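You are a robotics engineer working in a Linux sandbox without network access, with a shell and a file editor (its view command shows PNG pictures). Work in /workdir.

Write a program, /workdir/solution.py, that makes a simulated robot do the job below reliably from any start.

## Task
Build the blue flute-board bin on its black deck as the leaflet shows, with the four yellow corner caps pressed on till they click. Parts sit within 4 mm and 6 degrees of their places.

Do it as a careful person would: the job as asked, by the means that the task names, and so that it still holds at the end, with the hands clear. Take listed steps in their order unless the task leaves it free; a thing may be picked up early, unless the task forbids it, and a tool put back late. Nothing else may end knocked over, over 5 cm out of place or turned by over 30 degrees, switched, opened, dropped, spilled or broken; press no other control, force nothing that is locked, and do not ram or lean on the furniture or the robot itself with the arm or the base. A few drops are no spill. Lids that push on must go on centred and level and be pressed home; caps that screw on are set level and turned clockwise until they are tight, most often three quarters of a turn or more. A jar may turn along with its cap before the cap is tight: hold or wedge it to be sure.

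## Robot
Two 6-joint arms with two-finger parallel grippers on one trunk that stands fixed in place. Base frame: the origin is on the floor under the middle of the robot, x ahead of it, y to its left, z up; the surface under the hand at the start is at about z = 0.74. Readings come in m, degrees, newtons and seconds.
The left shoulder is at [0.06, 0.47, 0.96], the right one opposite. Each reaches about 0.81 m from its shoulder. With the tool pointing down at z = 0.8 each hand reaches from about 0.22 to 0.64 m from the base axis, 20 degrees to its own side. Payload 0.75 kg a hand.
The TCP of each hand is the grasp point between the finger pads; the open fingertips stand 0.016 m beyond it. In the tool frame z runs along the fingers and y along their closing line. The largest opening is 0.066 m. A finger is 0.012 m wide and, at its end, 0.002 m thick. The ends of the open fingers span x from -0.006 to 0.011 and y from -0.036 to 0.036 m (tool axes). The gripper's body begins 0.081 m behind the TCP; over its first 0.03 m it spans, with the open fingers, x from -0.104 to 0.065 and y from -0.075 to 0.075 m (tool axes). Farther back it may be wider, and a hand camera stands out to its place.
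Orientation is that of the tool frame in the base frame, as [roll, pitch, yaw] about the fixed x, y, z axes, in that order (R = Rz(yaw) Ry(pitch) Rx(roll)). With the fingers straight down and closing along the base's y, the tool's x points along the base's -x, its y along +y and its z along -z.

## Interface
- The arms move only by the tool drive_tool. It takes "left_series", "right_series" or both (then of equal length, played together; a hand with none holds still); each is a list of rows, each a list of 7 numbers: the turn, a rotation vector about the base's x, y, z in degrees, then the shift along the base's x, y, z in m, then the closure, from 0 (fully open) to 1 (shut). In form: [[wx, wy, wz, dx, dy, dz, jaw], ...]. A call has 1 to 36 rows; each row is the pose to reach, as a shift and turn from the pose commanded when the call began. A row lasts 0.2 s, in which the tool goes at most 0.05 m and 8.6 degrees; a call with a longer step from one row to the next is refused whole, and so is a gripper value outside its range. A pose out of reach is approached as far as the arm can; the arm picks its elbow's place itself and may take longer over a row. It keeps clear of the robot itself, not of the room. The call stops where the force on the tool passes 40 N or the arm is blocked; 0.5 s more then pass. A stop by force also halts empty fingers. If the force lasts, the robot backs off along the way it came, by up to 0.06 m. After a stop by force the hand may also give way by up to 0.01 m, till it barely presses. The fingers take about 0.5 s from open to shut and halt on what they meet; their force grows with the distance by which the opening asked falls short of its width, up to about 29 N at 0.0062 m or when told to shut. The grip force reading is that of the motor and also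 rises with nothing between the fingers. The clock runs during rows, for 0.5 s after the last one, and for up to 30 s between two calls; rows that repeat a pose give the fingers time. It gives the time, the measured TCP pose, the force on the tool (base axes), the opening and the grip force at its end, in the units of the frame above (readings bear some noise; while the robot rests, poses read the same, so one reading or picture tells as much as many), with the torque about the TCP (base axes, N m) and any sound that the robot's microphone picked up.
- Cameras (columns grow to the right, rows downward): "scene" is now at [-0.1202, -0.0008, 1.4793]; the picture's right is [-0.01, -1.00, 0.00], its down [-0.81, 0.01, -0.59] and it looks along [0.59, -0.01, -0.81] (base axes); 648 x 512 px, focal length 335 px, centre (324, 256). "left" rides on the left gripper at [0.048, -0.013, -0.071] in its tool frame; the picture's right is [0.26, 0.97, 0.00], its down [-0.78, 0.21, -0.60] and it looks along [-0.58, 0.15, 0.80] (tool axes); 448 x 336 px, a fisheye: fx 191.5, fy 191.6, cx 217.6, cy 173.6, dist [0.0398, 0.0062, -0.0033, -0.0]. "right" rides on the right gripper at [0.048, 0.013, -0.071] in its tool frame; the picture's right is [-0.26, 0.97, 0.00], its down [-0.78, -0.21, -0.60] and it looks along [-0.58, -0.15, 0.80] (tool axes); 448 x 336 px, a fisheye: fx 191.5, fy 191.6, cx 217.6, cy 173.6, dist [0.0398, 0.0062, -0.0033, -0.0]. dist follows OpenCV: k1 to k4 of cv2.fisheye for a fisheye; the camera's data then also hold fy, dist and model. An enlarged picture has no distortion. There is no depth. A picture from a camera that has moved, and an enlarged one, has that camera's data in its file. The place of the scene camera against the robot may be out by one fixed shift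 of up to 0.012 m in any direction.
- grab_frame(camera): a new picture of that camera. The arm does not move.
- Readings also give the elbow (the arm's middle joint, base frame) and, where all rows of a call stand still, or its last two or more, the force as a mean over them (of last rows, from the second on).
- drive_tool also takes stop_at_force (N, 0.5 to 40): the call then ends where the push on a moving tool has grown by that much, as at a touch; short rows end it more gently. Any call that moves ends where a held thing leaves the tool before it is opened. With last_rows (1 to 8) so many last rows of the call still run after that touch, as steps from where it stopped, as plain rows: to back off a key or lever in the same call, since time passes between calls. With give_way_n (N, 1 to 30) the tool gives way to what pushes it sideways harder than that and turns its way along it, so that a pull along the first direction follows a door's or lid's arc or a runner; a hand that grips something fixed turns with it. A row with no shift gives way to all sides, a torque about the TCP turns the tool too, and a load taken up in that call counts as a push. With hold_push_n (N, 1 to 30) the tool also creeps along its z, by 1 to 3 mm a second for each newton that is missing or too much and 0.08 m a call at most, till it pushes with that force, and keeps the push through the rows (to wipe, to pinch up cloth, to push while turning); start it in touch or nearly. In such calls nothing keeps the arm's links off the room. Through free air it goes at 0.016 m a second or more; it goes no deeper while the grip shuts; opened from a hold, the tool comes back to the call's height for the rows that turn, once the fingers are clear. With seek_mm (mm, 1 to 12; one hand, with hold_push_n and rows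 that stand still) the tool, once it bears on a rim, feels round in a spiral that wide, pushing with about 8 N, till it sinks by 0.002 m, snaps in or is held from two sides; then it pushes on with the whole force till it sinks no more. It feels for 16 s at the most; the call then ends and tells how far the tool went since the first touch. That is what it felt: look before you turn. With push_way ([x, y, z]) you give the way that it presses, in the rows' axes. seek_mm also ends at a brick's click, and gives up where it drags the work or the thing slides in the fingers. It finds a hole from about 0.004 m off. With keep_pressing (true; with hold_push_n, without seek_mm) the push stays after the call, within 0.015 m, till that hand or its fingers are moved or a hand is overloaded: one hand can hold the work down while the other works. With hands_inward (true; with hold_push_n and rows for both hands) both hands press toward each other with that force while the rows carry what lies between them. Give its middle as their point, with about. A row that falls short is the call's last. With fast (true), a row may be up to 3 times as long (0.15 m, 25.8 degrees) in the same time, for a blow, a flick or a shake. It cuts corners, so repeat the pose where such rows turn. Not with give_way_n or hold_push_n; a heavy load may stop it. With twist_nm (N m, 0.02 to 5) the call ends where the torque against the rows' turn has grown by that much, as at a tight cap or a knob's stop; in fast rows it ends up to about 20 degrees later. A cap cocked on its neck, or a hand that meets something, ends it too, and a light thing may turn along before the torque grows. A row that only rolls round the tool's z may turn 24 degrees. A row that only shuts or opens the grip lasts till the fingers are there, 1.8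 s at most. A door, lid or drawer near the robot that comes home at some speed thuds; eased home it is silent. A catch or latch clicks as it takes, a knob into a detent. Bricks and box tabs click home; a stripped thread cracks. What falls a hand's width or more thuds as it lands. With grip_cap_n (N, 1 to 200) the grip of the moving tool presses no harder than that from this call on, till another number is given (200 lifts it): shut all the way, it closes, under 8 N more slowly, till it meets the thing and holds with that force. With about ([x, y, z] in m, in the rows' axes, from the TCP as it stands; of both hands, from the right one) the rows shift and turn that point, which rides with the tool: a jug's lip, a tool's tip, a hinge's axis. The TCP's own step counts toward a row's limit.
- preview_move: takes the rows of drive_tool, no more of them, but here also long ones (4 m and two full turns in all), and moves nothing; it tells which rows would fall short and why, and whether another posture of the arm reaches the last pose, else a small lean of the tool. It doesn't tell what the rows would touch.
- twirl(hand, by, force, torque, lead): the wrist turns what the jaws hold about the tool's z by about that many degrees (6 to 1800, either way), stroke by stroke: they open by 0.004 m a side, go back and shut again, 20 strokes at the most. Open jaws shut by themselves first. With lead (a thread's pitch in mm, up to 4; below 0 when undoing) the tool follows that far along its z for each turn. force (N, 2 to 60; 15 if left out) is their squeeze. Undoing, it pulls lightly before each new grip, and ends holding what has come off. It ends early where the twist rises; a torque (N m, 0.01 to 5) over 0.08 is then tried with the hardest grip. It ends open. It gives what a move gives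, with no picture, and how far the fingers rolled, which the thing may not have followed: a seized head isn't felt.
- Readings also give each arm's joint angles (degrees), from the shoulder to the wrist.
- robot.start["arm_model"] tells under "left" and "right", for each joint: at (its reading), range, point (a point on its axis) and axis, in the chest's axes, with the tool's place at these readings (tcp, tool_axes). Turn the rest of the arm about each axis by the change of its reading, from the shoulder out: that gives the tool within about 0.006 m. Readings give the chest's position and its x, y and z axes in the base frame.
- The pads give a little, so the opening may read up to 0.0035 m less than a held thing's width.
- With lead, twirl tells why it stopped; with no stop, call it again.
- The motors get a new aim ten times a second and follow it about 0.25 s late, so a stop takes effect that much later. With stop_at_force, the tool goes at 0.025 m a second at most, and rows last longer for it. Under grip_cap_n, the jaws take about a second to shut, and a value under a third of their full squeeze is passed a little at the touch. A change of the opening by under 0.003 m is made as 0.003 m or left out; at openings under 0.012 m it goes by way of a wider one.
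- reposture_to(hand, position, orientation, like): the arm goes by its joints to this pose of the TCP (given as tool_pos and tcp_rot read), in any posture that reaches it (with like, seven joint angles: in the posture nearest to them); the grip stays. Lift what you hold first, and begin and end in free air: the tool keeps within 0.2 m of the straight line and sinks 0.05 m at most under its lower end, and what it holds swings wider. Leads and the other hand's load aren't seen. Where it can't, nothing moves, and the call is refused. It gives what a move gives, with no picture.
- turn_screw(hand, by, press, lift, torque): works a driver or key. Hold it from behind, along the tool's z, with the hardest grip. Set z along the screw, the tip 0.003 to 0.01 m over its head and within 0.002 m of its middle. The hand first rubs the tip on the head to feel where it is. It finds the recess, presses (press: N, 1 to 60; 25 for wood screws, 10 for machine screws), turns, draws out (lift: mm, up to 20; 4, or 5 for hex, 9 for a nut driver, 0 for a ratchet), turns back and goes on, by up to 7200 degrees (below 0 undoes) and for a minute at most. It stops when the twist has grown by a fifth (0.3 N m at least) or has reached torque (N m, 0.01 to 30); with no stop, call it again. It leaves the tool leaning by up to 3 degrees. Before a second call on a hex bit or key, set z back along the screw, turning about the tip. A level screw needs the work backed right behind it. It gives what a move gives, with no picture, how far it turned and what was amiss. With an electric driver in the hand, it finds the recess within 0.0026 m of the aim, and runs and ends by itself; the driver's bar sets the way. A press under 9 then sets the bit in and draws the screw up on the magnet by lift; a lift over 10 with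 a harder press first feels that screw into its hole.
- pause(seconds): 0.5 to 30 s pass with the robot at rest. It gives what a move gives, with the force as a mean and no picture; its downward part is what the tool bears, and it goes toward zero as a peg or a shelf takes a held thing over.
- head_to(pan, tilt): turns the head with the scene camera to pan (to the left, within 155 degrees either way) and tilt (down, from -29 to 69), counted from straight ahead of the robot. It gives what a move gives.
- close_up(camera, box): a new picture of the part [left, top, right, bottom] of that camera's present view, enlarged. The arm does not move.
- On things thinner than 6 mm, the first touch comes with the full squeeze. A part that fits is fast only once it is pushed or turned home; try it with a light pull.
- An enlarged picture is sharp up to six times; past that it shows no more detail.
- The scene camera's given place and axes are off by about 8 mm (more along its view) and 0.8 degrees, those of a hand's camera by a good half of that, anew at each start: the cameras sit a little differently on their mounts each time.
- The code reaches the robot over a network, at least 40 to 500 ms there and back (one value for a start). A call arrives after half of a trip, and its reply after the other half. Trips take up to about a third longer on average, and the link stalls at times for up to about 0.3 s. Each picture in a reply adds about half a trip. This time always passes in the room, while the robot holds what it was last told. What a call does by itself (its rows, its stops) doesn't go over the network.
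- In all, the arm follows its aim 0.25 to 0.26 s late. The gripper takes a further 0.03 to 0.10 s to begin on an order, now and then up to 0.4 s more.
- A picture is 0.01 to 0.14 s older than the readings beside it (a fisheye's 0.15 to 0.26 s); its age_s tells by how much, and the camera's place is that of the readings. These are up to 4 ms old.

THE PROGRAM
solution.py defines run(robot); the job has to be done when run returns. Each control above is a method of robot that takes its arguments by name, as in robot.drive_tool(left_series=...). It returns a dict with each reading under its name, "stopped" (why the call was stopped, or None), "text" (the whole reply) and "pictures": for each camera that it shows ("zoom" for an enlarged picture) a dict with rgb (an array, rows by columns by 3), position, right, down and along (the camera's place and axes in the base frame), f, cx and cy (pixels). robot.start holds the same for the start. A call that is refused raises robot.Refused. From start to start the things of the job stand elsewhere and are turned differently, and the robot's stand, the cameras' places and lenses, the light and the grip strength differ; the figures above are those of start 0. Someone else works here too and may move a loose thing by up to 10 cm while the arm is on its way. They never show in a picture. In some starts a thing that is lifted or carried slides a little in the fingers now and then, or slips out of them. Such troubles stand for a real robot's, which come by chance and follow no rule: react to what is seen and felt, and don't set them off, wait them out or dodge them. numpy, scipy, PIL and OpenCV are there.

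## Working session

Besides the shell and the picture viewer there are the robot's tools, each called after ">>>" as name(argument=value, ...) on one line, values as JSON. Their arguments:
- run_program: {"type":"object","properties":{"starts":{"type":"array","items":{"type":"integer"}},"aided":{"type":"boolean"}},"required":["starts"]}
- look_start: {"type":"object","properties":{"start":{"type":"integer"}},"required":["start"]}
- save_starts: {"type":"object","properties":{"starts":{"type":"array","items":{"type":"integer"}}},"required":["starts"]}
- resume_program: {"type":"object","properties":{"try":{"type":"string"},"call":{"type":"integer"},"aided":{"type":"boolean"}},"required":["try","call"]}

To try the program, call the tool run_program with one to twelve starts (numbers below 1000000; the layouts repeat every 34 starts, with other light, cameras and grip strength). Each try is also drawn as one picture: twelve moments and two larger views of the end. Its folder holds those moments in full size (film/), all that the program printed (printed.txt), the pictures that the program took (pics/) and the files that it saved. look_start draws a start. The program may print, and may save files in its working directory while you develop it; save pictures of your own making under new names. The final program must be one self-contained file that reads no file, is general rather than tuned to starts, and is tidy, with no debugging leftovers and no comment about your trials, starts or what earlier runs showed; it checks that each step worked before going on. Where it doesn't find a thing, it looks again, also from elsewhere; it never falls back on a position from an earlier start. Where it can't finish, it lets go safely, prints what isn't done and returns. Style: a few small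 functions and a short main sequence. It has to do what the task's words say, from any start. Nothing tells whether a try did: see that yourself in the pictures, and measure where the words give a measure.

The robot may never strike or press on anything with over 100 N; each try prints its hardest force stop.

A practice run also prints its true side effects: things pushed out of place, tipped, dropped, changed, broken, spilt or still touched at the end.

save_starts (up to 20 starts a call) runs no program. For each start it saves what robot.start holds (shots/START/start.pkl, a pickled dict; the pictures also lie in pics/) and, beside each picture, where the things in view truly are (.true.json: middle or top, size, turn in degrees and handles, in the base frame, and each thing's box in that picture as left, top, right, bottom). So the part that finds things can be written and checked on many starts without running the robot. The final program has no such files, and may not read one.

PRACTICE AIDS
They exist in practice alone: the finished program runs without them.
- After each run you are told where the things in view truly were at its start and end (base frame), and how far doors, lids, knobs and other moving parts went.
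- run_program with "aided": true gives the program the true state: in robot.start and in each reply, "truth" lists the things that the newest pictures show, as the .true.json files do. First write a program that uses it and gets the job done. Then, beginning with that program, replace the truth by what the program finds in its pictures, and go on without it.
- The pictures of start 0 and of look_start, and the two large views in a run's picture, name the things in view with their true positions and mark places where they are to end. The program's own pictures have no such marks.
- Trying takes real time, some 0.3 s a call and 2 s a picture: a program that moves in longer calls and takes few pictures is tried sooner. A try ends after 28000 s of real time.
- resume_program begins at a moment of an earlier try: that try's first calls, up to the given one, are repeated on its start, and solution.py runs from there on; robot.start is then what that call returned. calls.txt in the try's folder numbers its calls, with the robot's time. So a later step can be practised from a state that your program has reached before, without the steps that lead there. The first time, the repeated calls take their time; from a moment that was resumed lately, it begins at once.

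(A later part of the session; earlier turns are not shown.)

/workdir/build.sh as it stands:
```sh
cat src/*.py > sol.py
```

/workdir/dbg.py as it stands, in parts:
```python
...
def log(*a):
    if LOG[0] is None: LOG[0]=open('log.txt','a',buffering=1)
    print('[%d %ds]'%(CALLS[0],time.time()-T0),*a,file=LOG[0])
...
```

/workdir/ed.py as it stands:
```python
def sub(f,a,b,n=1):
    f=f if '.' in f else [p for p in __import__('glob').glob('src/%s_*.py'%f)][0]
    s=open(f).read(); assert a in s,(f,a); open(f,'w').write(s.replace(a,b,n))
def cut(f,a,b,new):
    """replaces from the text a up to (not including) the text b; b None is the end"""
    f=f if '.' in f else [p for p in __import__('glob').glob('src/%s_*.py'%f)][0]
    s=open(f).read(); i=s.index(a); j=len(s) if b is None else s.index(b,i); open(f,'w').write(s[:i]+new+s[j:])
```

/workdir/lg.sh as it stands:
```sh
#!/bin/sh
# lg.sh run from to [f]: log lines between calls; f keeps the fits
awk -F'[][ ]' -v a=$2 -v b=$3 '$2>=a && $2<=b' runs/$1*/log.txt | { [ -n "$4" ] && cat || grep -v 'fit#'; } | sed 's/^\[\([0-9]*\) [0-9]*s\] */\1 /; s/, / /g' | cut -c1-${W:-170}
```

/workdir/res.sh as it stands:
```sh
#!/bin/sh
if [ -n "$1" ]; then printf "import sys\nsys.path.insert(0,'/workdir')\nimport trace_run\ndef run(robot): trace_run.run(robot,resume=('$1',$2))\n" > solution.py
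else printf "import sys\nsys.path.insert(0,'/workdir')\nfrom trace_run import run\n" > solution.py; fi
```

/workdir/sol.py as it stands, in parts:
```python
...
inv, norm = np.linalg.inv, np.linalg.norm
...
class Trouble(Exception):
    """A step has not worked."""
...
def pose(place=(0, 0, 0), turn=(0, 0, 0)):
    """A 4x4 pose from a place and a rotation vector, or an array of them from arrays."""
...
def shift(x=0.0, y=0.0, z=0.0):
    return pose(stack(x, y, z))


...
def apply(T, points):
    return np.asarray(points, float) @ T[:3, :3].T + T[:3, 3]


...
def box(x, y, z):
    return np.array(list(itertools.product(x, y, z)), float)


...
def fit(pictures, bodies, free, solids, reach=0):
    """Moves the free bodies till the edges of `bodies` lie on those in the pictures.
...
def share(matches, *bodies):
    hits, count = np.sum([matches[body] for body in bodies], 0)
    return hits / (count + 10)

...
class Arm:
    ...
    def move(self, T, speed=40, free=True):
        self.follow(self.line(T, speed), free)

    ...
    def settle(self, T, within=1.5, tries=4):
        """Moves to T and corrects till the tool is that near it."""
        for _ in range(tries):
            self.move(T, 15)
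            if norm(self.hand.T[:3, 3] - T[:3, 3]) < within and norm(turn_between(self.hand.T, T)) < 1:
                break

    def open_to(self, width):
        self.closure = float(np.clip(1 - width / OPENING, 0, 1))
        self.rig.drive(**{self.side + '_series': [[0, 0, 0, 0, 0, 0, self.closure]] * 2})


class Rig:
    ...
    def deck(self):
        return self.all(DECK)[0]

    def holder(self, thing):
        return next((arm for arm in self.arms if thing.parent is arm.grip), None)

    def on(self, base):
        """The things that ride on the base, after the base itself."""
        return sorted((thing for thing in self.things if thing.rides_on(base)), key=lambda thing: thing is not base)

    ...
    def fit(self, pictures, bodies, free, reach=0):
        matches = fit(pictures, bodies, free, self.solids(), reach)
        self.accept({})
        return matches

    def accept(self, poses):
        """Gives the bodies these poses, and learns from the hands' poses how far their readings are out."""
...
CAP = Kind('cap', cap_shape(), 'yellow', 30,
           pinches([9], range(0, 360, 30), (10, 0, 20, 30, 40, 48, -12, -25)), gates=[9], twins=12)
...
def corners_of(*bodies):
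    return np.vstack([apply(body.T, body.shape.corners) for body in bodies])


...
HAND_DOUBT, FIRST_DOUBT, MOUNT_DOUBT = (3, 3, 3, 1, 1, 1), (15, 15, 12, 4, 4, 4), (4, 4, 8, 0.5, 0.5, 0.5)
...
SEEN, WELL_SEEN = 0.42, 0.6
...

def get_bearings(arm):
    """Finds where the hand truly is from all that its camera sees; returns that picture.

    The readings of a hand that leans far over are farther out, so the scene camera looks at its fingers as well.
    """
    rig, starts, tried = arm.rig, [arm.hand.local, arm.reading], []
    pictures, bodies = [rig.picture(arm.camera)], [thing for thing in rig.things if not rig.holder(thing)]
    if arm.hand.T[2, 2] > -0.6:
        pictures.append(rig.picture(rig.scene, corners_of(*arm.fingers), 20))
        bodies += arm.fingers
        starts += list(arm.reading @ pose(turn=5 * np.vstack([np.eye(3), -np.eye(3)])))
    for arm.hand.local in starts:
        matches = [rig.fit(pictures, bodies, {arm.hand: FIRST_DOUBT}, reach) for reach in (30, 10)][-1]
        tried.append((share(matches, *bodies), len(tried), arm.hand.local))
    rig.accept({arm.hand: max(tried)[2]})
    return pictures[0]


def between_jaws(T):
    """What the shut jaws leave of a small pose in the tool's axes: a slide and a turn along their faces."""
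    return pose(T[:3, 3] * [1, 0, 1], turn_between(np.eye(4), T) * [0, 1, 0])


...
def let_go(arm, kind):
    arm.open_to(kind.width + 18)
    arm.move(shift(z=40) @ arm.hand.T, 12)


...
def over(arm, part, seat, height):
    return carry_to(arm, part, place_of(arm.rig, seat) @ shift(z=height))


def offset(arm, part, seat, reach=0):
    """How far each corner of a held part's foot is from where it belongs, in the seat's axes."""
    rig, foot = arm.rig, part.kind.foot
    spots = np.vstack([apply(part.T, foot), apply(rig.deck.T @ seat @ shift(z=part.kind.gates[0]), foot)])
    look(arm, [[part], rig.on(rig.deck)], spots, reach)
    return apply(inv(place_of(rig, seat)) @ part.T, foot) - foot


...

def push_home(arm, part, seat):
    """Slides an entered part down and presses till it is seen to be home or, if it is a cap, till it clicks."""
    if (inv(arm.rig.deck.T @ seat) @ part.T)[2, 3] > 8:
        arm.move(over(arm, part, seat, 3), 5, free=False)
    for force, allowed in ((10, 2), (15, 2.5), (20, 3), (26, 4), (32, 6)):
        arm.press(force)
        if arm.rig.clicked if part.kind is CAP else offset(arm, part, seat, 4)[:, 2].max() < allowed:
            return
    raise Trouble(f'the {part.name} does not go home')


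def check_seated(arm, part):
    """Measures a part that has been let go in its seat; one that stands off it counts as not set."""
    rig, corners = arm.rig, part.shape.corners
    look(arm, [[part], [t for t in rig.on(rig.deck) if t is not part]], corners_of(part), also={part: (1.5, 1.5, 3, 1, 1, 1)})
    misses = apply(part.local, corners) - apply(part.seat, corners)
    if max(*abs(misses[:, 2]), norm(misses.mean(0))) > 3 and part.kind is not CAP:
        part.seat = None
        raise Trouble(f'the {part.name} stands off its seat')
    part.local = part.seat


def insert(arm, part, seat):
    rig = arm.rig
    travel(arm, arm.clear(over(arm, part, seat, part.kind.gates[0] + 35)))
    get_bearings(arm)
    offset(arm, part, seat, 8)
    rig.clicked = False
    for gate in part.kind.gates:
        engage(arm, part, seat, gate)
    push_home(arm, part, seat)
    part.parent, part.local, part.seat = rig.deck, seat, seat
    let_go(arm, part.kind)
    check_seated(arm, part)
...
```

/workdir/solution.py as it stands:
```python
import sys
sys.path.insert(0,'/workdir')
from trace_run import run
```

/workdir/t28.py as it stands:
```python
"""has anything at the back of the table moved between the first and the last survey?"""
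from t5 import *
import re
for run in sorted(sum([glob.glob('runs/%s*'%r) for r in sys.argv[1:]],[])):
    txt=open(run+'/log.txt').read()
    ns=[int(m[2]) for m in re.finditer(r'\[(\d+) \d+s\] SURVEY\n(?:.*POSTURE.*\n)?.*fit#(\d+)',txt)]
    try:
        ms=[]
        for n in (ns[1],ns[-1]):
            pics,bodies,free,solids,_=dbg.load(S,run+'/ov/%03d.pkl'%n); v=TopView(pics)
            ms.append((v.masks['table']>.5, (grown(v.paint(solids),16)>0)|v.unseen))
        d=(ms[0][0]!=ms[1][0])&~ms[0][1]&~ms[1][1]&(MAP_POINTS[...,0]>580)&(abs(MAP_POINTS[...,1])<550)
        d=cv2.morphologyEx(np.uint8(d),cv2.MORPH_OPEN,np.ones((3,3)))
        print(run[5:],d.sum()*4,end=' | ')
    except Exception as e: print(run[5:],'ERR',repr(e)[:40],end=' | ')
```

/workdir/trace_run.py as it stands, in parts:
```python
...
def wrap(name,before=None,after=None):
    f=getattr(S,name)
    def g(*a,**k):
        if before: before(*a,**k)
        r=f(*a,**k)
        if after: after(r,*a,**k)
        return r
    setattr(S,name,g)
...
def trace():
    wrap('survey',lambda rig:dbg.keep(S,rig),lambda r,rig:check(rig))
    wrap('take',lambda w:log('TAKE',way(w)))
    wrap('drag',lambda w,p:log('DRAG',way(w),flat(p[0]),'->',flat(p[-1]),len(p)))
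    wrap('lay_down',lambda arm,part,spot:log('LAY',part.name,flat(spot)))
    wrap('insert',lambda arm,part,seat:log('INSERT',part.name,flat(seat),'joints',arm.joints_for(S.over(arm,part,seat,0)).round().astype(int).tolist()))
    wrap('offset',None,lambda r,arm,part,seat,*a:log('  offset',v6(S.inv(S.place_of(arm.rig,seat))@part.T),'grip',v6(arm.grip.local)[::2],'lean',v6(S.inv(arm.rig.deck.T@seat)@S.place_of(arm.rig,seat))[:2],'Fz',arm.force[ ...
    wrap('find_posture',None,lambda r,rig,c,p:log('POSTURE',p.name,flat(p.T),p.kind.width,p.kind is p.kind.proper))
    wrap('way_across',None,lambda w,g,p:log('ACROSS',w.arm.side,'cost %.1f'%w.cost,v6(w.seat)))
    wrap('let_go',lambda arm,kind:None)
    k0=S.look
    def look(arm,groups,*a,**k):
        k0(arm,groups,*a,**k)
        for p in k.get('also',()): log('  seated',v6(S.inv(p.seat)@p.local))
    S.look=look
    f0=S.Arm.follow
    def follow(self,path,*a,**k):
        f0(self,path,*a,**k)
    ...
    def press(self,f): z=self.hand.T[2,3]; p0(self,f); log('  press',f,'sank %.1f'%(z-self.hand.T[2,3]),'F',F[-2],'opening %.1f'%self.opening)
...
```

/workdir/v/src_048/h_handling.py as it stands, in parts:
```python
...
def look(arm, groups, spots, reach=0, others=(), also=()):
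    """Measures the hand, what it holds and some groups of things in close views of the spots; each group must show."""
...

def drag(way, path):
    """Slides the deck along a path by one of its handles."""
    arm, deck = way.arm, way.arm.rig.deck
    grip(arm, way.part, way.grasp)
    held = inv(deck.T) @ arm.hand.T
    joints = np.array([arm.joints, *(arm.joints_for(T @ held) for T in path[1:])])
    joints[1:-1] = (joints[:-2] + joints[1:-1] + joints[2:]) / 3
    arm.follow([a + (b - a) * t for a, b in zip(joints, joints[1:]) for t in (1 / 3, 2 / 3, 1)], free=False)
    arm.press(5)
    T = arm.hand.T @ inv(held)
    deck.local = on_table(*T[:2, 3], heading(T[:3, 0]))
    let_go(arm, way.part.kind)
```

```bash
cd /workdir && python - <<'E'
from ed import *
cut('h','def get_bearings(arm):','def between_jaws','''def best_bearings(arm, pictures, bodies, starts):
    """Fits the hand from each start; gives the best share of edges that match, how many edges there are and that pose."""
    tried = []
    for arm.hand.local in starts:
        matches = [arm.rig.fit(pictures, bodies, {arm.hand: FIRST_DOUBT}, reach) for reach in (30, 10)][-1]
        tried.append((share(matches, *bodies), sum(count for _, count in matches.values()), arm.hand.local))
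    return max(tried, key=lambda result: result[0])


def get_bearings(arm):
    """Finds where the hand truly is from all that its camera sees; returns that picture.

    If the hand leans far over or the fit is poor, the search is wider and the scene camera looks at the fingers too.
    """
    rig, here, fingers = arm.rig, arm.hand.local, corners_of(*arm.fingers)
    picture, bodies = rig.picture(arm.camera), [thing for thing in rig.things if not rig.holder(thing)]
    matched, count, found = best_bearings(arm, [picture], bodies, [here, arm.reading])
    if here[2, 2] > -0.6 or (count > 100 and matched < WELL_SEEN):
        starts = [*pose(box(*[(0, -27, 27)] * 3)) @ here, *arm.reading @ pose(turn=5 * np.eye(7, 3) - 5 * np.eye(7, 3, -3))]
        matched, count, found = best_bearings(arm, [picture, rig.picture(rig.scene, fingers, 25)], bodies + arm.fingers, starts)
    if count > 100 and matched < 0.35:
        rig.accept({arm.hand: here})
        raise Trouble(f'the {arm.side} hand has lost its bearings')
    rig.accept({arm.hand: found})
    return picture


''')
cut('h','def push_home(arm, part, seat):','def check_seated','''def push_home(arm, part, seat):
    """Slides an entered part down and presses till it is seen to be home."""
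    if (inv(arm.rig.deck.T @ seat) @ part.T)[2, 3] > 8:
        arm.move(over(arm, part, seat, 3), 5, free=False)
    for force, allowed in ((10, 2), (15, 2.5), (20, 3), (26, 4), (32, 6)):
        arm.press(force)
        if offset(arm, part, seat, 4)[:, 2].max() < allowed:
            return
    raise Trouble(f'the {part.name} does not go home')


def clicks(arm, *forces):
    """Presses harder and harder till a click has been heard; tells whether it has."""
    for force in forces:
        if not arm.rig.clicked:
            arm.press(force)
    return arm.rig.clicked


def poke(arm, cap):
    """Presses on the middle of a cap with the shut fingertips, which cannot slide down its sides."""
    arm.open_to(0)
    tips = corners_of(*arm.fingers)
    T = shift(*apply(cap.T, (0, 0, 16)) - tips[np.argsort(tips[:, 2])[:4]].mean(0)) @ arm.hand.T
    arm.settle(shift(z=9) @ T)
    arm.move(T, 2, free=False)
    cap.seat = cap.seat if clicks(arm, 15, 20, 25, 30, 34) else None
    let_go(arm, cap.kind)
    if cap.seat is None:
        raise Trouble('the cap does not click')


''')
sub('h','''    push_home(arm, part, seat)
    part.parent, part.local, part.seat = rig.deck, seat, seat
    let_go(arm, part.kind)
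    check_seated(arm, part)
''','''    done = clicks(arm, 10, 15, 20) if part.kind is CAP else push_home(arm, part, seat) is None
    part.parent, part.local, part.seat = rig.deck, seat, seat
    let_go(arm, part.kind)
    check_seated(arm, part)
    if not done:
        poke(arm, part)
''')
sub('trace_run.py',"    wrap('let_go',lambda arm,kind:None)","    wrap('poke',lambda arm,cap:log('POKE'))\n    wrap('best_bearings',None,lambda r,a,p,b,s:(len(p)>1 or r[0]<.6) and log('  bearings',len(p),'%.2f'%r[0],r[1]))")
E
sh build.sh; ls runs/050_start43/state_1[0-3]*; python -c "
import numpy as np; print(5 * np.eye(7, 3) - 5 * np.eye(7, 3, -3))"
```

```text
runs/050_start43/state_10.pkl
runs/050_start43/state_1002.pkl
runs/050_start43/state_1061.pkl
runs/050_start43/state_1092.pkl
runs/050_start43/state_1148.pkl
runs/050_start43/state_1161.pkl
runs/050_start43/state_1225.pkl
runs/050_start43/state_1238.pkl
runs/050_start43/state_1299.pkl
runs/050_start43/state_1364.pkl
runs/050_start43/state_1377.pkl
[[ 5.  0.  0.]
 [ 0.  5.  0.]
 [ 0.  0.  5.]
 [-5.  0.  0.]
 [ 0. -5.  0.]
 [ 0.  0. -5.]
 [ 0.  0.  0.]]
```

```bash
cd /workdir && python - <<'E'
from ed import *
cut('h','def poke(arm, cap):','def check_seated','''def poke(arm, cap):
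    """Presses on the middle of a cap with the shut fingertips, which cannot slide down its sides."""
    arm.open_to(0)
    look(arm, [arm.rig.on(arm.rig.deck)], corners_of(cap))
    tips = corners_of(*arm.fingers)
    T = shift(*apply(cap.T, (0, 0, 16)) - tips[np.argsort(tips[:, 2])[:4]].mean(0)) @ arm.hand.T
    arm.settle(shift(z=9) @ T)
    arm.move(T, 2, free=False)
    clicks(arm, 15, 20, 25, 30, 34)
    arm.move(shift(z=40) @ arm.hand.T, 12)
    if not arm.rig.clicked:
        raise Trouble('the cap does not click')


''')
cut('h','    done = clicks(arm','def drag(','''    home = clicks(arm, 10, 15, 20) if part.kind is CAP else push_home(arm, part, seat)
    part.parent, part.local = rig.deck, seat
    let_go(arm, part.kind)
    if not home:
        poke(arm, part)
    part.seat = seat
    check_seated(arm, part)


''')
sub('h',"""[:, 2].max() < allowed:
            return
""","""[:, 2].max() < allowed:
            return True
""")
E
sh build.sh; echo 4 > v/STOP; ./res.sh 050_start43 1092; grep -n "part.seat = seat" -B8 -A3 src/h_handling.py
```

```text
299-    rig.clicked = False
300-    for gate in part.kind.gates:
301-        engage(arm, part, seat, gate)
302-    home = clicks(arm, 10, 15, 20) if part.kind is CAP else push_home(arm, part, seat)
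303-    part.parent, part.local = rig.deck, seat
304-    let_go(arm, part.kind)
305-    if not home:
306-        poke(arm, part)
307:    part.seat = seat
308-    check_seated(arm, part)
309-
310-
```

>>> resume_program(try="050_start43", call=1092, aided=true)

```text
start 43: the program ran to its end; ended at 1588 s after 210 calls; force stops 0; side effects: none; picture: runs/051_start43/film.png
truly, at the start (base frame, m): bin deck middle [0.564, -0.007, 0.754], turned -110.0 degrees; grooved corner post middle [0.557, -0.202, 0.806], turned -117.0 degrees; grooved corner post middle [0.532, -0.251, 0.806], turned -27.0 degrees; grooved corner post middle [0.507, -0.3, 0.806], turned -117.0 degrees; grooved corner post middle [0.483, -0.349, 0.806], turned -27.0 degrees; long bin wall middle [0.444, 0.323, 0.791], turned -96.0 degrees; edge channel middle [0.335, -0.32, 0.748], turned -83.0 degrees; long bin wall middle [0.494, 0.318, 0.791], turned -96.0 degrees; edge channel middle [0.405, -0.203, 0.748], turned -98.0 degrees; short bin wall middle [0.295, 0.34, 0.793], turned -96.0 degrees; short bin wall middle [0.345, 0.334, 0.793], turned -96.0 degrees; short bin wall middle [0.394, 0.329, 0.793], turned -96.0 degrees; corner cap middle [0.309, -0.196, 0.748], turned 69.0 degrees; corner cap middle [0.702, -0.181, 0.748], turned -144.0 degrees; corner cap middle [0.391, -0.017, 0.748], turned 92.0 degrees; corner cap middle [0.707, -0.291, 0.748], turned 144.0 degrees
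truly, at the end (base frame, m): bin deck middle [0.375, -0.046, 0.754], turned 168.0 degrees; grooved corner post middle [0.488, 0.001, 0.806], turned 168.0 degrees; grooved corner post middle [0.262, -0.094, 0.806], turned -12.0 degrees; grooved corner post middle [0.458, -0.136, 0.806], turned 78.0 degrees; grooved corner post middle [0.292, 0.044, 0.806], turned -102.0 degrees; long bin wall middle [0.36, -0.115, 0.811], turned 168.0 degrees; edge channel middle [0.36, -0.115, 0.85], turned 168.0 degrees; long bin wall middle [0.39, 0.023, 0.811], turned 168.0 degrees; edge channel middle [0.39, 0.022, 0.85], turned -12.0 degrees; short bin wall middle [0.375, -0.047, 0.791], turned 78.0 degrees; short bin wall middle [0.277, -0.026, 0.813], turned 78.0 degrees; short bin wall middle [0.473, -0.068, 0.813], turned 78.0 degrees; corner cap middle [0.262, -0.094, 0.866], turned 39.0 degrees; corner cap middle [0.488, 0.001, 0.866], turned -159.0 degrees; corner cap middle [0.458, -0.136, 0.866], turned 177.0 degrees; corner cap middle [0.292, 0.044, 0.866], turned -102.0 degrees
The bin is built.
```

```bash
cd /workdir && python - <<'E'
from ed import *
sub('h','''    part.parent, part.local = rig.deck, seat
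    let_go(arm, part.kind)
    if not home:
        poke(arm, part)
    part.seat = seat
''','''    part.parent, part.local, part.seat = rig.deck, seat, seat if home else None
    let_go(arm, part.kind)
    if not home:
        poke(arm, part)
        part.seat = seat
''')
E
sh build.sh; ./lg.sh 051 0 2000 | grep -v offset; rm v/STOP; ./res.sh
```

```text
1092 SURVEY
1095 TAKE right cap (294,-188,-10) lean 10 head 110 tilt 0 cost 0.2
1120 INSERT cap (-100,-70,-30) joints [61 28 92 2 52 -20]
1143 press 10 sank 0.9 F [4.5 5.3 15.6] opening 28.9
1145 press 15 sank 0.4 F [3.8 7.4 20.2] opening 28.9
1147 press 20 sank 0.5 F [3.4 2.6 20.8] opening 28.8
1149 POKE
1158 press 15 sank 1.0 F [5.6 9.2 18.6] opening 0.0
1159 says ['heard: snap']
1160 press 20 sank 1.0 F [3.2 4.3 20.4] opening 0.0
1164 seated [-0.5 0.1 0.5 -0.1 -0.0 0.0]
1166 SURVEY
1169 TAKE right cap (694,-281,8) lean 30 head 8 tilt 0 cost 1.5
1193 INSERT cap (-100,70,120) joints [59 49 62 26 53 -61]
1221 press 10 sank 1.0 F [5.2 8.0 14.3] opening 28.5
1223 press 15 sank 0.0 F [-2.2 -3.1 15.5] opening 28.5
1225 press 20 sank 0.2 F [0.3 0.7 20.0] opening 28.5
1227 POKE
1235 press 15 sank 0.5 F [2.4 4.5 17.3] opening 0.0
1236 says ['heard: snap']
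1237 press 20 sank 1.1 F [8.7 13.7 23.6] opening 0.0
1241 seated [0.3 -0.2 0.2 0.0 -0.0 0.0]
1243 SURVEY
1246 TAKE right cap (688,-169,4) lean 40 head 34 tilt 0 cost 2.9
1250 bearings 1 0.52 32
1269 INSERT cap (100,70,-0) joints [56 56 55 -40 43 61]
1291 says ['heard: snap']
1292 press 10 sank 1.4 F [6.1 9.8 14.2] opening 29.0
1297 seated [0.2 -0.1 -0.3 0.0 0.2 -0.1]
1299 SURVEY
```

>>> run_program(starts=[49,82,84,87,74,76], aided=true)

```text
start 49: the program ran to its end; ended at 1475 s after 1226 calls; force stops 0; side effects: none; picture: runs/052_start49/film.png
truly, at the start (base frame, m): bin deck middle [0.603, 0.122, 0.754], turned 120.0 degrees; grooved corner post middle [0.662, -0.124, 0.806], turned -76.0 degrees; grooved corner post middle [0.676, -0.177, 0.806], turned 14.0 degrees; grooved corner post middle [0.689, -0.231, 0.806], turned -76.0 degrees; grooved corner post middle [0.703, -0.284, 0.806], turned 14.0 degrees; long bin wall middle [0.483, 0.389, 0.791], turned -103.0 degrees; edge channel middle [0.407, -0.008, 0.748], turned 85.0 degrees; long bin wall middle [0.532, 0.378, 0.791], turned -103.0 degrees; edge channel middle [0.47, -0.164, 0.748], turned -99.0 degrees; short bin wall middle [0.337, 0.423, 0.793], turned -103.0 degrees; short bin wall middle [0.386, 0.412, 0.793], turned -103.0 degrees; short bin wall middle [0.434, 0.4, 0.793], turned -103.0 degrees; corner cap middle [0.405, -0.279, 0.748], turned 91.0 degrees; corner cap middle [0.374, 0.216, 0.748], turned -166.0 degrees; corner cap middle [0.344, -0.094, 0.748], turned 27.0 degrees; corner cap middle [0.569, -0.229, 0.748], turned 68.0 degrees
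truly, at the end (base frame, m): bin deck middle [0.444, 0.029, 0.754], turned -34.0 degrees; grooved corner post middle [0.488, -0.085, 0.806], turned 56.0 degrees; grooved corner post middle [0.322, 0.027, 0.806], turned -34.0 degrees; grooved corner post middle [0.567, 0.031, 0.806], turned 146.0 degrees; grooved corner post middle [0.401, 0.143, 0.806], turned -124.0 degrees; long bin wall middle [0.484, 0.087, 0.811], turned 146.0 degrees; edge channel middle [0.484, 0.087, 0.85], turned -34.0 degrees; long bin wall middle [0.406, -0.029, 0.811], turned 146.0 degrees; edge channel middle [0.406, -0.029, 0.85], turned 146.0 degrees; short bin wall middle [0.445, 0.03, 0.791], turned -124.0 degrees; short bin wall middle [0.528, -0.027, 0.813], turned 56.0 degrees; short bin wall middle [0.361, 0.085, 0.813], turned 56.0 degrees; corner cap middle [0.488, -0.085, 0.866], turned 71.0 degrees; corner cap middle [0.567, 0.031, 0.866], turned -141.0 degrees; corner cap middle [0.401, 0.143, 0.866], turned -55.0 degrees; corner cap middle [0.322, 0.027, 0.866], turned 101.0 degrees
The bin is built.

start 82: the program ran to its end; ended at 1326 s after 1112 calls; force stops 0; side effects: none; picture: runs/052_start82/film.png
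truly, at the start (base frame, m): bin deck middle [0.483, 0.083, 0.754], turned -41.0 degrees; grooved corner post middle [0.574, -0.176, 0.806], turned -89.0 degrees; grooved corner post middle [0.575, -0.231, 0.806], turned 1.0 degrees; grooved corner post middle [0.576, -0.286, 0.806], turned -89.0 degrees; grooved corner post middle [0.577, -0.341, 0.806], turned 1.0 degrees; long bin wall middle [0.506, 0.364, 0.791], turned -96.0 degrees; edge channel middle [0.367, -0.226, 0.748], turned 101.0 degrees; long bin wall middle [0.556, 0.358, 0.791], turned -96.0 degrees; edge channel middle [0.293, -0.131, 0.748], turned -96.0 degrees; short bin wall middle [0.357, 0.381, 0.793], turned -96.0 degrees; short bin wall middle [0.407, 0.375, 0.793], turned -96.0 degrees; short bin wall middle [0.456, 0.37, 0.793], turned -96.0 degrees; corner cap middle [0.288, 0.055, 0.748], turned -177.0 degrees; corner cap middle [0.473, -0.125, 0.748], turned 28.0 degrees; corner cap middle [0.541, -0.108, 0.748], turned -52.0 degrees; corner cap middle [0.624, -0.417, 0.748], turned 44.0 degrees
truly, at the end (base frame, m): bin deck middle [0.373, 0.037, 0.754], turned 111.0 degrees; grooved corner post middle [0.474, -0.032, 0.806], turned 111.0 degrees; grooved corner post middle [0.403, 0.155, 0.806], turned -159.0 degrees; grooved corner post middle [0.342, -0.082, 0.806], turned 20.0 degrees; grooved corner post middle [0.272, 0.106, 0.806], turned -69.0 degrees; long bin wall middle [0.307, 0.013, 0.811], turned -69.0 degrees; edge channel middle [0.307, 0.013, 0.85], turned -69.0 degrees; long bin wall middle [0.438, 0.061, 0.811], turned -70.0 degrees; edge channel middle [0.438, 0.062, 0.85], turned 111.0 degrees; short bin wall middle [0.374, 0.037, 0.791], turned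 -159.0 degrees; short bin wall middle [0.407, -0.057, 0.813], turned -160.0 degrees; short bin wall middle [0.338, 0.131, 0.813], turned -160.0 degrees; corner cap middle [0.403, 0.155, 0.866], turned 72.0 degrees; corner cap middle [0.474, -0.032, 0.866], turned -42.0 degrees; corner cap middle [0.342, -0.082, 0.866], turned -148.0 degrees; corner cap middle [0.272, 0.106, 0.866], turned 3.0 degrees
The bin is built.

start 84: the program ran to its end; ended at 1332 s after 1184 calls; force stops 0; side effects: none; picture: runs/052_start84/film.png
truly, at the start (base frame, m): bin deck middle [0.504, 0.162, 0.754], turned -91.0 degrees; grooved corner post middle [0.541, -0.087, 0.806], turned -92.0 degrees; grooved corner post middle [0.539, -0.142, 0.806], turned -2.0 degrees; grooved corner post middle [0.537, -0.197, 0.806], turned -92.0 degrees; grooved corner post middle [0.535, -0.252, 0.806], turned -2.0 degrees; long bin wall middle [0.5, 0.481, 0.791], turned -80.0 degrees; edge channel middle [0.369, -0.176, 0.748], turned -92.0 degrees; long bin wall middle [0.55, 0.489, 0.791], turned -80.0 degrees; edge channel middle [0.343, 0.099, 0.748], turned 125.0 degrees; short bin wall middle [0.352, 0.456, 0.793], turned -80.0 degrees; short bin wall middle [0.402, 0.464, 0.793], turned -80.0 degrees; short bin wall middle [0.451, 0.472, 0.793], turned -80.0 degrees; corner cap middle [0.495, -0.004, 0.748], turned -54.0 degrees; corner cap middle [0.412, -0.048, 0.748], turned 98.0 degrees; corner cap middle [0.653, 0.163, 0.748], turned 77.0 degrees; corner cap middle [0.613, -0.19, 0.748], turned -5.0 degrees
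truly, at the end (base frame, m): bin deck middle [0.453, 0.206, 0.754], turned 31.0 degrees; grooved corner post middle [0.575, 0.197, 0.806], turned 121.0 degrees; grooved corner post middle [0.503, 0.318, 0.806], turned -149.0 degrees; grooved corner post middle [0.403, 0.095, 0.806], turned 31.0 degrees; grooved corner post middle [0.331, 0.215, 0.806], turned -59.0 degrees; long bin wall middle [0.416, 0.266, 0.811], turned 31.0 degrees; edge channel middle [0.416, 0.266, 0.85], turned -149.0 degrees; long bin wall middle [0.489, 0.146, 0.811], turned 31.0 degrees; edge channel middle [0.489, 0.146, 0.85], turned -149.0 degrees; short bin wall middle [0.452, 0.207, 0.791], turned -59.0 degrees; short bin wall middle [0.539, 0.257, 0.813], turned 121.0 degrees; short bin wall middle [0.367, 0.155, 0.813], turned -59.0 degrees; corner cap middle [0.503, 0.318, 0.866], turned -66.0 degrees; corner cap middle [0.331, 0.215, 0.866], turned 71.0 degrees; corner cap middle [0.575, 0.197, 0.866], turned 52.0 degrees; corner cap middle [0.403, 0.095, 0.866], turned -10.0 degrees
Trouble: the cap is not where it was
The bin is built.

start 87: the program ran to its end; ended at 1796 s after 1227 calls; force stops 0; side effects: none; picture: runs/052_start87/film.png
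truly, at the start (base frame, m): bin deck middle [0.477, 0.144, 0.754], turned 7.0 degrees; grooved corner post middle [0.562, -0.047, 0.806], turned -60.0 degrees; grooved corner post middle [0.589, -0.095, 0.806], turned 30.0 degrees; grooved corner post middle [0.617, -0.142, 0.806], turned -60.0 degrees; grooved corner post middle [0.645, -0.19, 0.806], turned 30.0 degrees; long bin wall middle [0.604, 0.415, 0.791], turned -84.0 degrees; edge channel middle [0.329, -0.2, 0.748], turned 101.0 degrees; long bin wall middle [0.654, 0.42, 0.791], turned -84.0 degrees; edge channel middle [0.482, -0.249, 0.748], turned 99.0 degrees; short bin wall middle [0.455, 0.399, 0.793], turned -84.0 degrees; short bin wall middle [0.504, 0.404, 0.793], turned -84.0 degrees; short bin wall middle [0.554, 0.41, 0.793], turned -84.0 degrees; corner cap middle [0.408, -0.102, 0.748], turned 101.0 degrees; corner cap middle [0.639, 0.17, 0.748], turned -62.0 degrees; corner cap middle [0.483, -0.112, 0.748], turned -59.0 degrees; corner cap middle [0.71, -0.358, 0.748], turned -39.0 degrees
truly, at the end (base frame, m): bin deck middle [0.382, 0.07, 0.754], turned 91.0 degrees; grooved corner post middle [0.313, -0.031, 0.806], turned 1.0 degrees; grooved corner post middle [0.45, 0.171, 0.806], turned -179.0 degrees; grooved corner post middle [0.453, -0.029, 0.806], turned 91.0 degrees; grooved corner post middle [0.31, 0.169, 0.806], turned -89.0 degrees; long bin wall middle [0.312, 0.068, 0.811], turned 91.0 degrees; edge channel middle [0.312, 0.068, 0.85], turned 91.0 degrees; long bin wall middle [0.452, 0.071, 0.811], turned 91.0 degrees; edge channel middle [0.452, 0.07, 0.85], turned 91.0 degrees; short bin wall middle [0.381, 0.07, 0.791], turned 1.0 degrees; short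 bin wall middle [0.383, -0.03, 0.813], turned 1.0 degrees; short bin wall middle [0.38, 0.17, 0.813], turned 1.0 degrees; corner cap middle [0.453, -0.029, 0.866], turned 70.0 degrees; corner cap middle [0.45, 0.171, 0.866], turned -58.0 degrees; corner cap middle [0.313, -0.031, 0.866], turned -31.0 degrees; corner cap middle [0.31, 0.169, 0.866], turned 30.0 degrees
Trouble: the channel is not where it was
The bin is built.

start 74: the program ran to its end; ended at 1592 s after 1178 calls; force stops 0; side effects: none; picture: runs/052_start74/film.png
truly, at the start (base frame, m): bin deck middle [0.294, 0.158, 0.754], turned 83.0 degrees; grooved corner post middle [0.406, -0.144, 0.806], turned -74.0 degrees; grooved corner post middle [0.421, -0.197, 0.806], turned 16.0 degrees; grooved corner post middle [0.436, -0.25, 0.806], turned -74.0 degrees; grooved corner post middle [0.451, -0.303, 0.806], turned 16.0 degrees; long bin wall middle [0.368, 0.424, 0.791], turned -93.0 degrees; edge channel middle [0.245, -0.141, 0.748], turned -84.0 degrees; long bin wall middle [0.417, 0.421, 0.791], turned -93.0 degrees; edge channel middle [0.285, -0.016, 0.748], turned -2.0 degrees; short bin wall middle [0.218, 0.432, 0.793], turned -93.0 degrees; short bin wall middle [0.268, 0.429, 0.793], turned -93.0 degrees; short bin wall middle [0.318, 0.426, 0.793], turned -93.0 degrees; corner cap middle [0.305, -0.152, 0.748], turned 8.0 degrees; corner cap middle [0.546, -0.16, 0.748], turned 39.0 degrees; corner cap middle [0.213, -0.315, 0.748], turned 16.0 degrees; corner cap middle [0.304, -0.063, 0.748], turned -169.0 degrees
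truly, at the end (base frame, m): bin deck middle [0.371, 0.046, 0.754], turned -29.0 degrees; grooved corner post middle [0.317, 0.156, 0.806], turned -119.0 degrees; grooved corner post middle [0.249, 0.033, 0.806], turned -29.0 degrees; grooved corner post middle [0.424, -0.064, 0.806], turned 61.0 degrees; grooved corner post middle [0.492, 0.058, 0.806], turned 151.0 degrees; long bin wall middle [0.405, 0.107, 0.811], turned -29.0 degrees; edge channel middle [0.337, -0.016, 0.85], turned -29.0 degrees; long bin wall middle [0.337, -0.016, 0.811], turned -29.0 degrees; edge channel middle [0.405, 0.106, 0.85], turned -29.0 degrees; short bin wall middle [0.37, 0.045, 0.791], turned 61.0 degrees; short bin wall middle [0.283, 0.094, 0.813], turned 61.0 degrees; short bin wall middle [0.458, -0.004, 0.813], turned 61.0 degrees; corner cap middle [0.317, 0.156, 0.866], turned 174.0 degrees; corner cap middle [0.492, 0.058, 0.866], turned 86.0 degrees; corner cap middle [0.249, 0.033, 0.866], turned -30.0 degrees; corner cap middle [0.424, -0.064, 0.866], turned -68.0 degrees
The bin is built.

start 76: the program ran to its end; ended at 1632 s after 1058 calls; force stops 0; side effects: none; picture: runs/052_start76/film.png
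truly, at the start (base frame, m): bin deck middle [0.365, 0.175, 0.754], turned 169.0 degrees; grooved corner post middle [0.47, -0.171, 0.806], turned -118.0 degrees; grooved corner post middle [0.443, -0.219, 0.806], turned -28.0 degrees; grooved corner post middle [0.417, -0.268, 0.806], turned -118.0 degrees; grooved corner post middle [0.391, -0.316, 0.806], turned -28.0 degrees; long bin wall middle [0.5, 0.397, 0.791], turned -102.0 degrees; edge channel middle [0.262, -0.231, 0.748], turned -90.0 degrees; long bin wall middle [0.549, 0.387, 0.791], turned -102.0 degrees; edge channel middle [0.5, -0.101, 0.748], turned -174.0 degrees; short bin wall middle [0.353, 0.429, 0.793], turned -102.0 degrees; short bin wall middle [0.402, 0.418, 0.793], turned -102.0 degrees; short bin wall middle [0.451, 0.408, 0.793], turned -102.0 degrees; corner cap middle [0.725, -0.267, 0.748], turned -138.0 degrees; corner cap middle [0.407, 0.016, 0.748], turned 164.0 degrees; corner cap middle [0.633, -0.127, 0.748], turned 83.0 degrees; corner cap middle [0.489, 0.019, 0.748], turned -162.0 degrees
truly, at the end (base frame, m): bin deck middle [0.358, 0.188, 0.754], turned 12.0 degrees; grooved corner post middle [0.442, 0.277, 0.806], turned -168.0 degrees; grooved corner post middle [0.246, 0.237, 0.806], turned -79.0 degrees; grooved corner post middle [0.47, 0.14, 0.806], turned 102.0 degrees; grooved corner post middle [0.274, 0.1, 0.806], turned 12.0 degrees; long bin wall middle [0.372, 0.119, 0.811], turned -168.0 degrees; edge channel middle [0.344, 0.256, 0.85], turned 12.0 degrees; long bin wall middle [0.344, 0.257, 0.811], turned -168.0 degrees; edge channel middle [0.372, 0.119, 0.85], turned -168.0 degrees; short bin wall middle [0.358, 0.19, 0.791], turned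 102.0 degrees; short bin wall middle [0.26, 0.167, 0.813], turned 102.0 degrees; short bin wall middle [0.456, 0.209, 0.813], turned 102.0 degrees; corner cap middle [0.246, 0.237, 0.866], turned -82.0 degrees; corner cap middle [0.274, 0.1, 0.866], turned 179.0 degrees; corner cap middle [0.47, 0.14, 0.866], turned 84.0 degrees; corner cap middle [0.442, 0.277, 0.866], turned -109.0 degrees
The bin is built.
```

```bash
cd /workdir; cat > sm.sh <<'E'
#!/bin/sh
# summary of the logs of a batch
for d in runs/$1_*; do echo "== $d drags $(grep -c DRAG $d/log.txt) offsets $(grep -c ' offset' $d/log.txt)"; grep -E 'TROUBLE|DIFFERS|POSTURE|ACROSS|LAY|POKE|bearings 2|says .*(stop|thud)' $d/log.txt | sed 's/^\[\([0-9]*\) [0-9]*s\] */\1 /; s/, / /g' | awk '{k=$2 $3} k!=p || $2!="DIFFERS"{print} {p=k}' | cut -c1-170 | head -${N:-10}; done
E
chmod +x sm.sh; ./sm.sh 052; python t28.py 052_start49 052_start82 052_start84 052_start87 052_start74 052_start76 2>&1 | tail -8; mkdir -p v/src_052; cp src/*.py v/src_052/
```

```text
== runs/052_start49 drags 7 offsets 83
53 bearings 2 0.92 981
== runs/052_start74 drags 4 offsets 87
14 DIFFERS ['cap(213,-315,16) e[92.0 163.0 -0.0] a-0 tilt0']
953 POKE
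== runs/052_start76 drags 3 offsets 77
== runs/052_start82 drags 5 offsets 78
== runs/052_start84 drags 6 offsets 80
956 TROUBLE the cap is not where it was
965 POSTURE cap (640,-261,6) 30 True
== runs/052_start87 drags 4 offsets 90
865 TROUBLE the channel is not where it was
874 POSTURE channel (386,-276,-78) 12 True
1207 POKE
052_start49 0 | 052_start74 0 | 052_start76 0 | 052_start82 0 | 052_start84 0 | 052_start87 0 | 
```

```bash
cd /workdir && awk 'length>120{print FILENAME":"FNR": "$0}' src/*.py | sed 's/^src\///; s/_[a-z]*.py//' ; python -m pyflakes sol.py 2>&1 | head; python -m pycodestyle --max-line-length=120 sol.py 2>&1 | grep -v E501 | head
```

```text
a:89:     """A union of convex pieces: `coloured` ones, `plain` ones that show only edges, and `bulk` that only hides things."""
a:134:         points = box(*(np.linspace(a, b, int((b - a) / step) + 2) for a, b in zip(self.corners.min(0), self.corners.max(0))))
a:167:     feet = [np.vstack([box((-89, 89), (2.3 * s, 6 * s), (3,)), box((-89, 89), (4.3 * s, 6 * s), (0,))]) for s in (1, -1)]
b:141:         profile = sum(sample(self.picture.tones, spots + k * self.along[:, None], cv2.INTER_CUBIC) for k in (-2, 0, 2)) / 3
c:58:         rise = arccos(wrist[..., 2] / span) - arccos((span ** 2 + UPPER_ARM ** 2 - FOREARM ** 2) / (2 * UPPER_ARM * span))
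c:60:         return stack(heading(wrist), rise, bend, heading(R[..., 2]), arccos(R[..., 2, 2]), heading(R[..., 2, :2] * [-1, 1]))
c:104:         The shoulder lifts where the hand would dip, and the arm folds on the way if it would sweep what stands at the back.
c:159:         lead, slack = self.inverse(self.command) - self.joints, self.joints + self.trail(self.joints, np.clip(levers * 20, -1, 1))
d:19:     the deck by it, `gates` are the heights over its seat where it enters something, and `twins` how many of its turns are alike."""
f:57:             scores = scores + weight * cv2.matchTemplate(window, np.float32((outline > 0) & (labels == number)), cv2.TM_CCORR)
f:68:             found = [self.match(evidence, group, T @ spin(z=k * step), 10 * step) for _, T in best for k in range(-2, 3)]
f:128:     gap = np.interp(height, (TABLE, view.eye[2]), (front, view.eye[0])) - rim  # between the robot's platform and the table
f:152:             tried[post].append((sum(groove_darkness(rig, picture, post.T @ spin(z=a)) for a in (0, 90)), angle, post.local))
g:6: GRIPPER_SKIN = np.vstack([GRIPPER.skin(14) * [1.08, 1.04, 1] + [0, 0, 4], box((36, 50, 68), (-28, -10, 10, 28), (-63, -95))])
g:29:         cost = (1 + 3 * exact) * (2 * ramp(span, 555, 595) ** 2 + ramp(pitch, 40, 18) ** 2 + 2 * ramp(rise, 74, 80) ** 2)
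g:38:     return np.maximum(rig.room, relief(t for t in rig.things if not (t.rides_on(rig.deck) or rig.holder(t) or t in without)))
h:23:     """Fits the hand from each start; gives the best share of edges that match, how many edges there are and that pose."""
h:40:         starts = [*pose(box(*[(0, -27, 27)] * 3)) @ here, *arm.reading @ pose(turn=5 * np.eye(7, 3) - 5 * np.eye(7, 3, -3))]
h:41:         matched, count, found = best_bearings(arm, [picture, rig.picture(rig.scene, fingers, 25)], bodies + arm.fingers, starts)
h:55:     """A long part that has slid lengthwise still lies on its old edges, so these slides are tried; gives how far it is."""
h:80:         matches = rig.fit(pictures, bodies, {body: [d * more if d >= 1 else d for d in free[body]] for body in free}, wide)
h:90:     if reach > 4 and bodies[0].kind.proper is CHANNEL and find_ends(rig, pictures, bodies[0], shift(range(-90, 91, 15))) > 10:
h:286:     look(arm, [[part], [t for t in rig.on(rig.deck) if t is not part]], corners_of(part), also={part: (1.5, 1.5, 3, 1, 1, 1)})
i:73:     left = [f'{len(seats) - len(rig.seated(kind))} {kind.name}' for kind, seats in STEPS if len(seats) > len(rig.seated(kind))]
python3.13: No module named pyflakes
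python3.13: No module named pycodestyle
```

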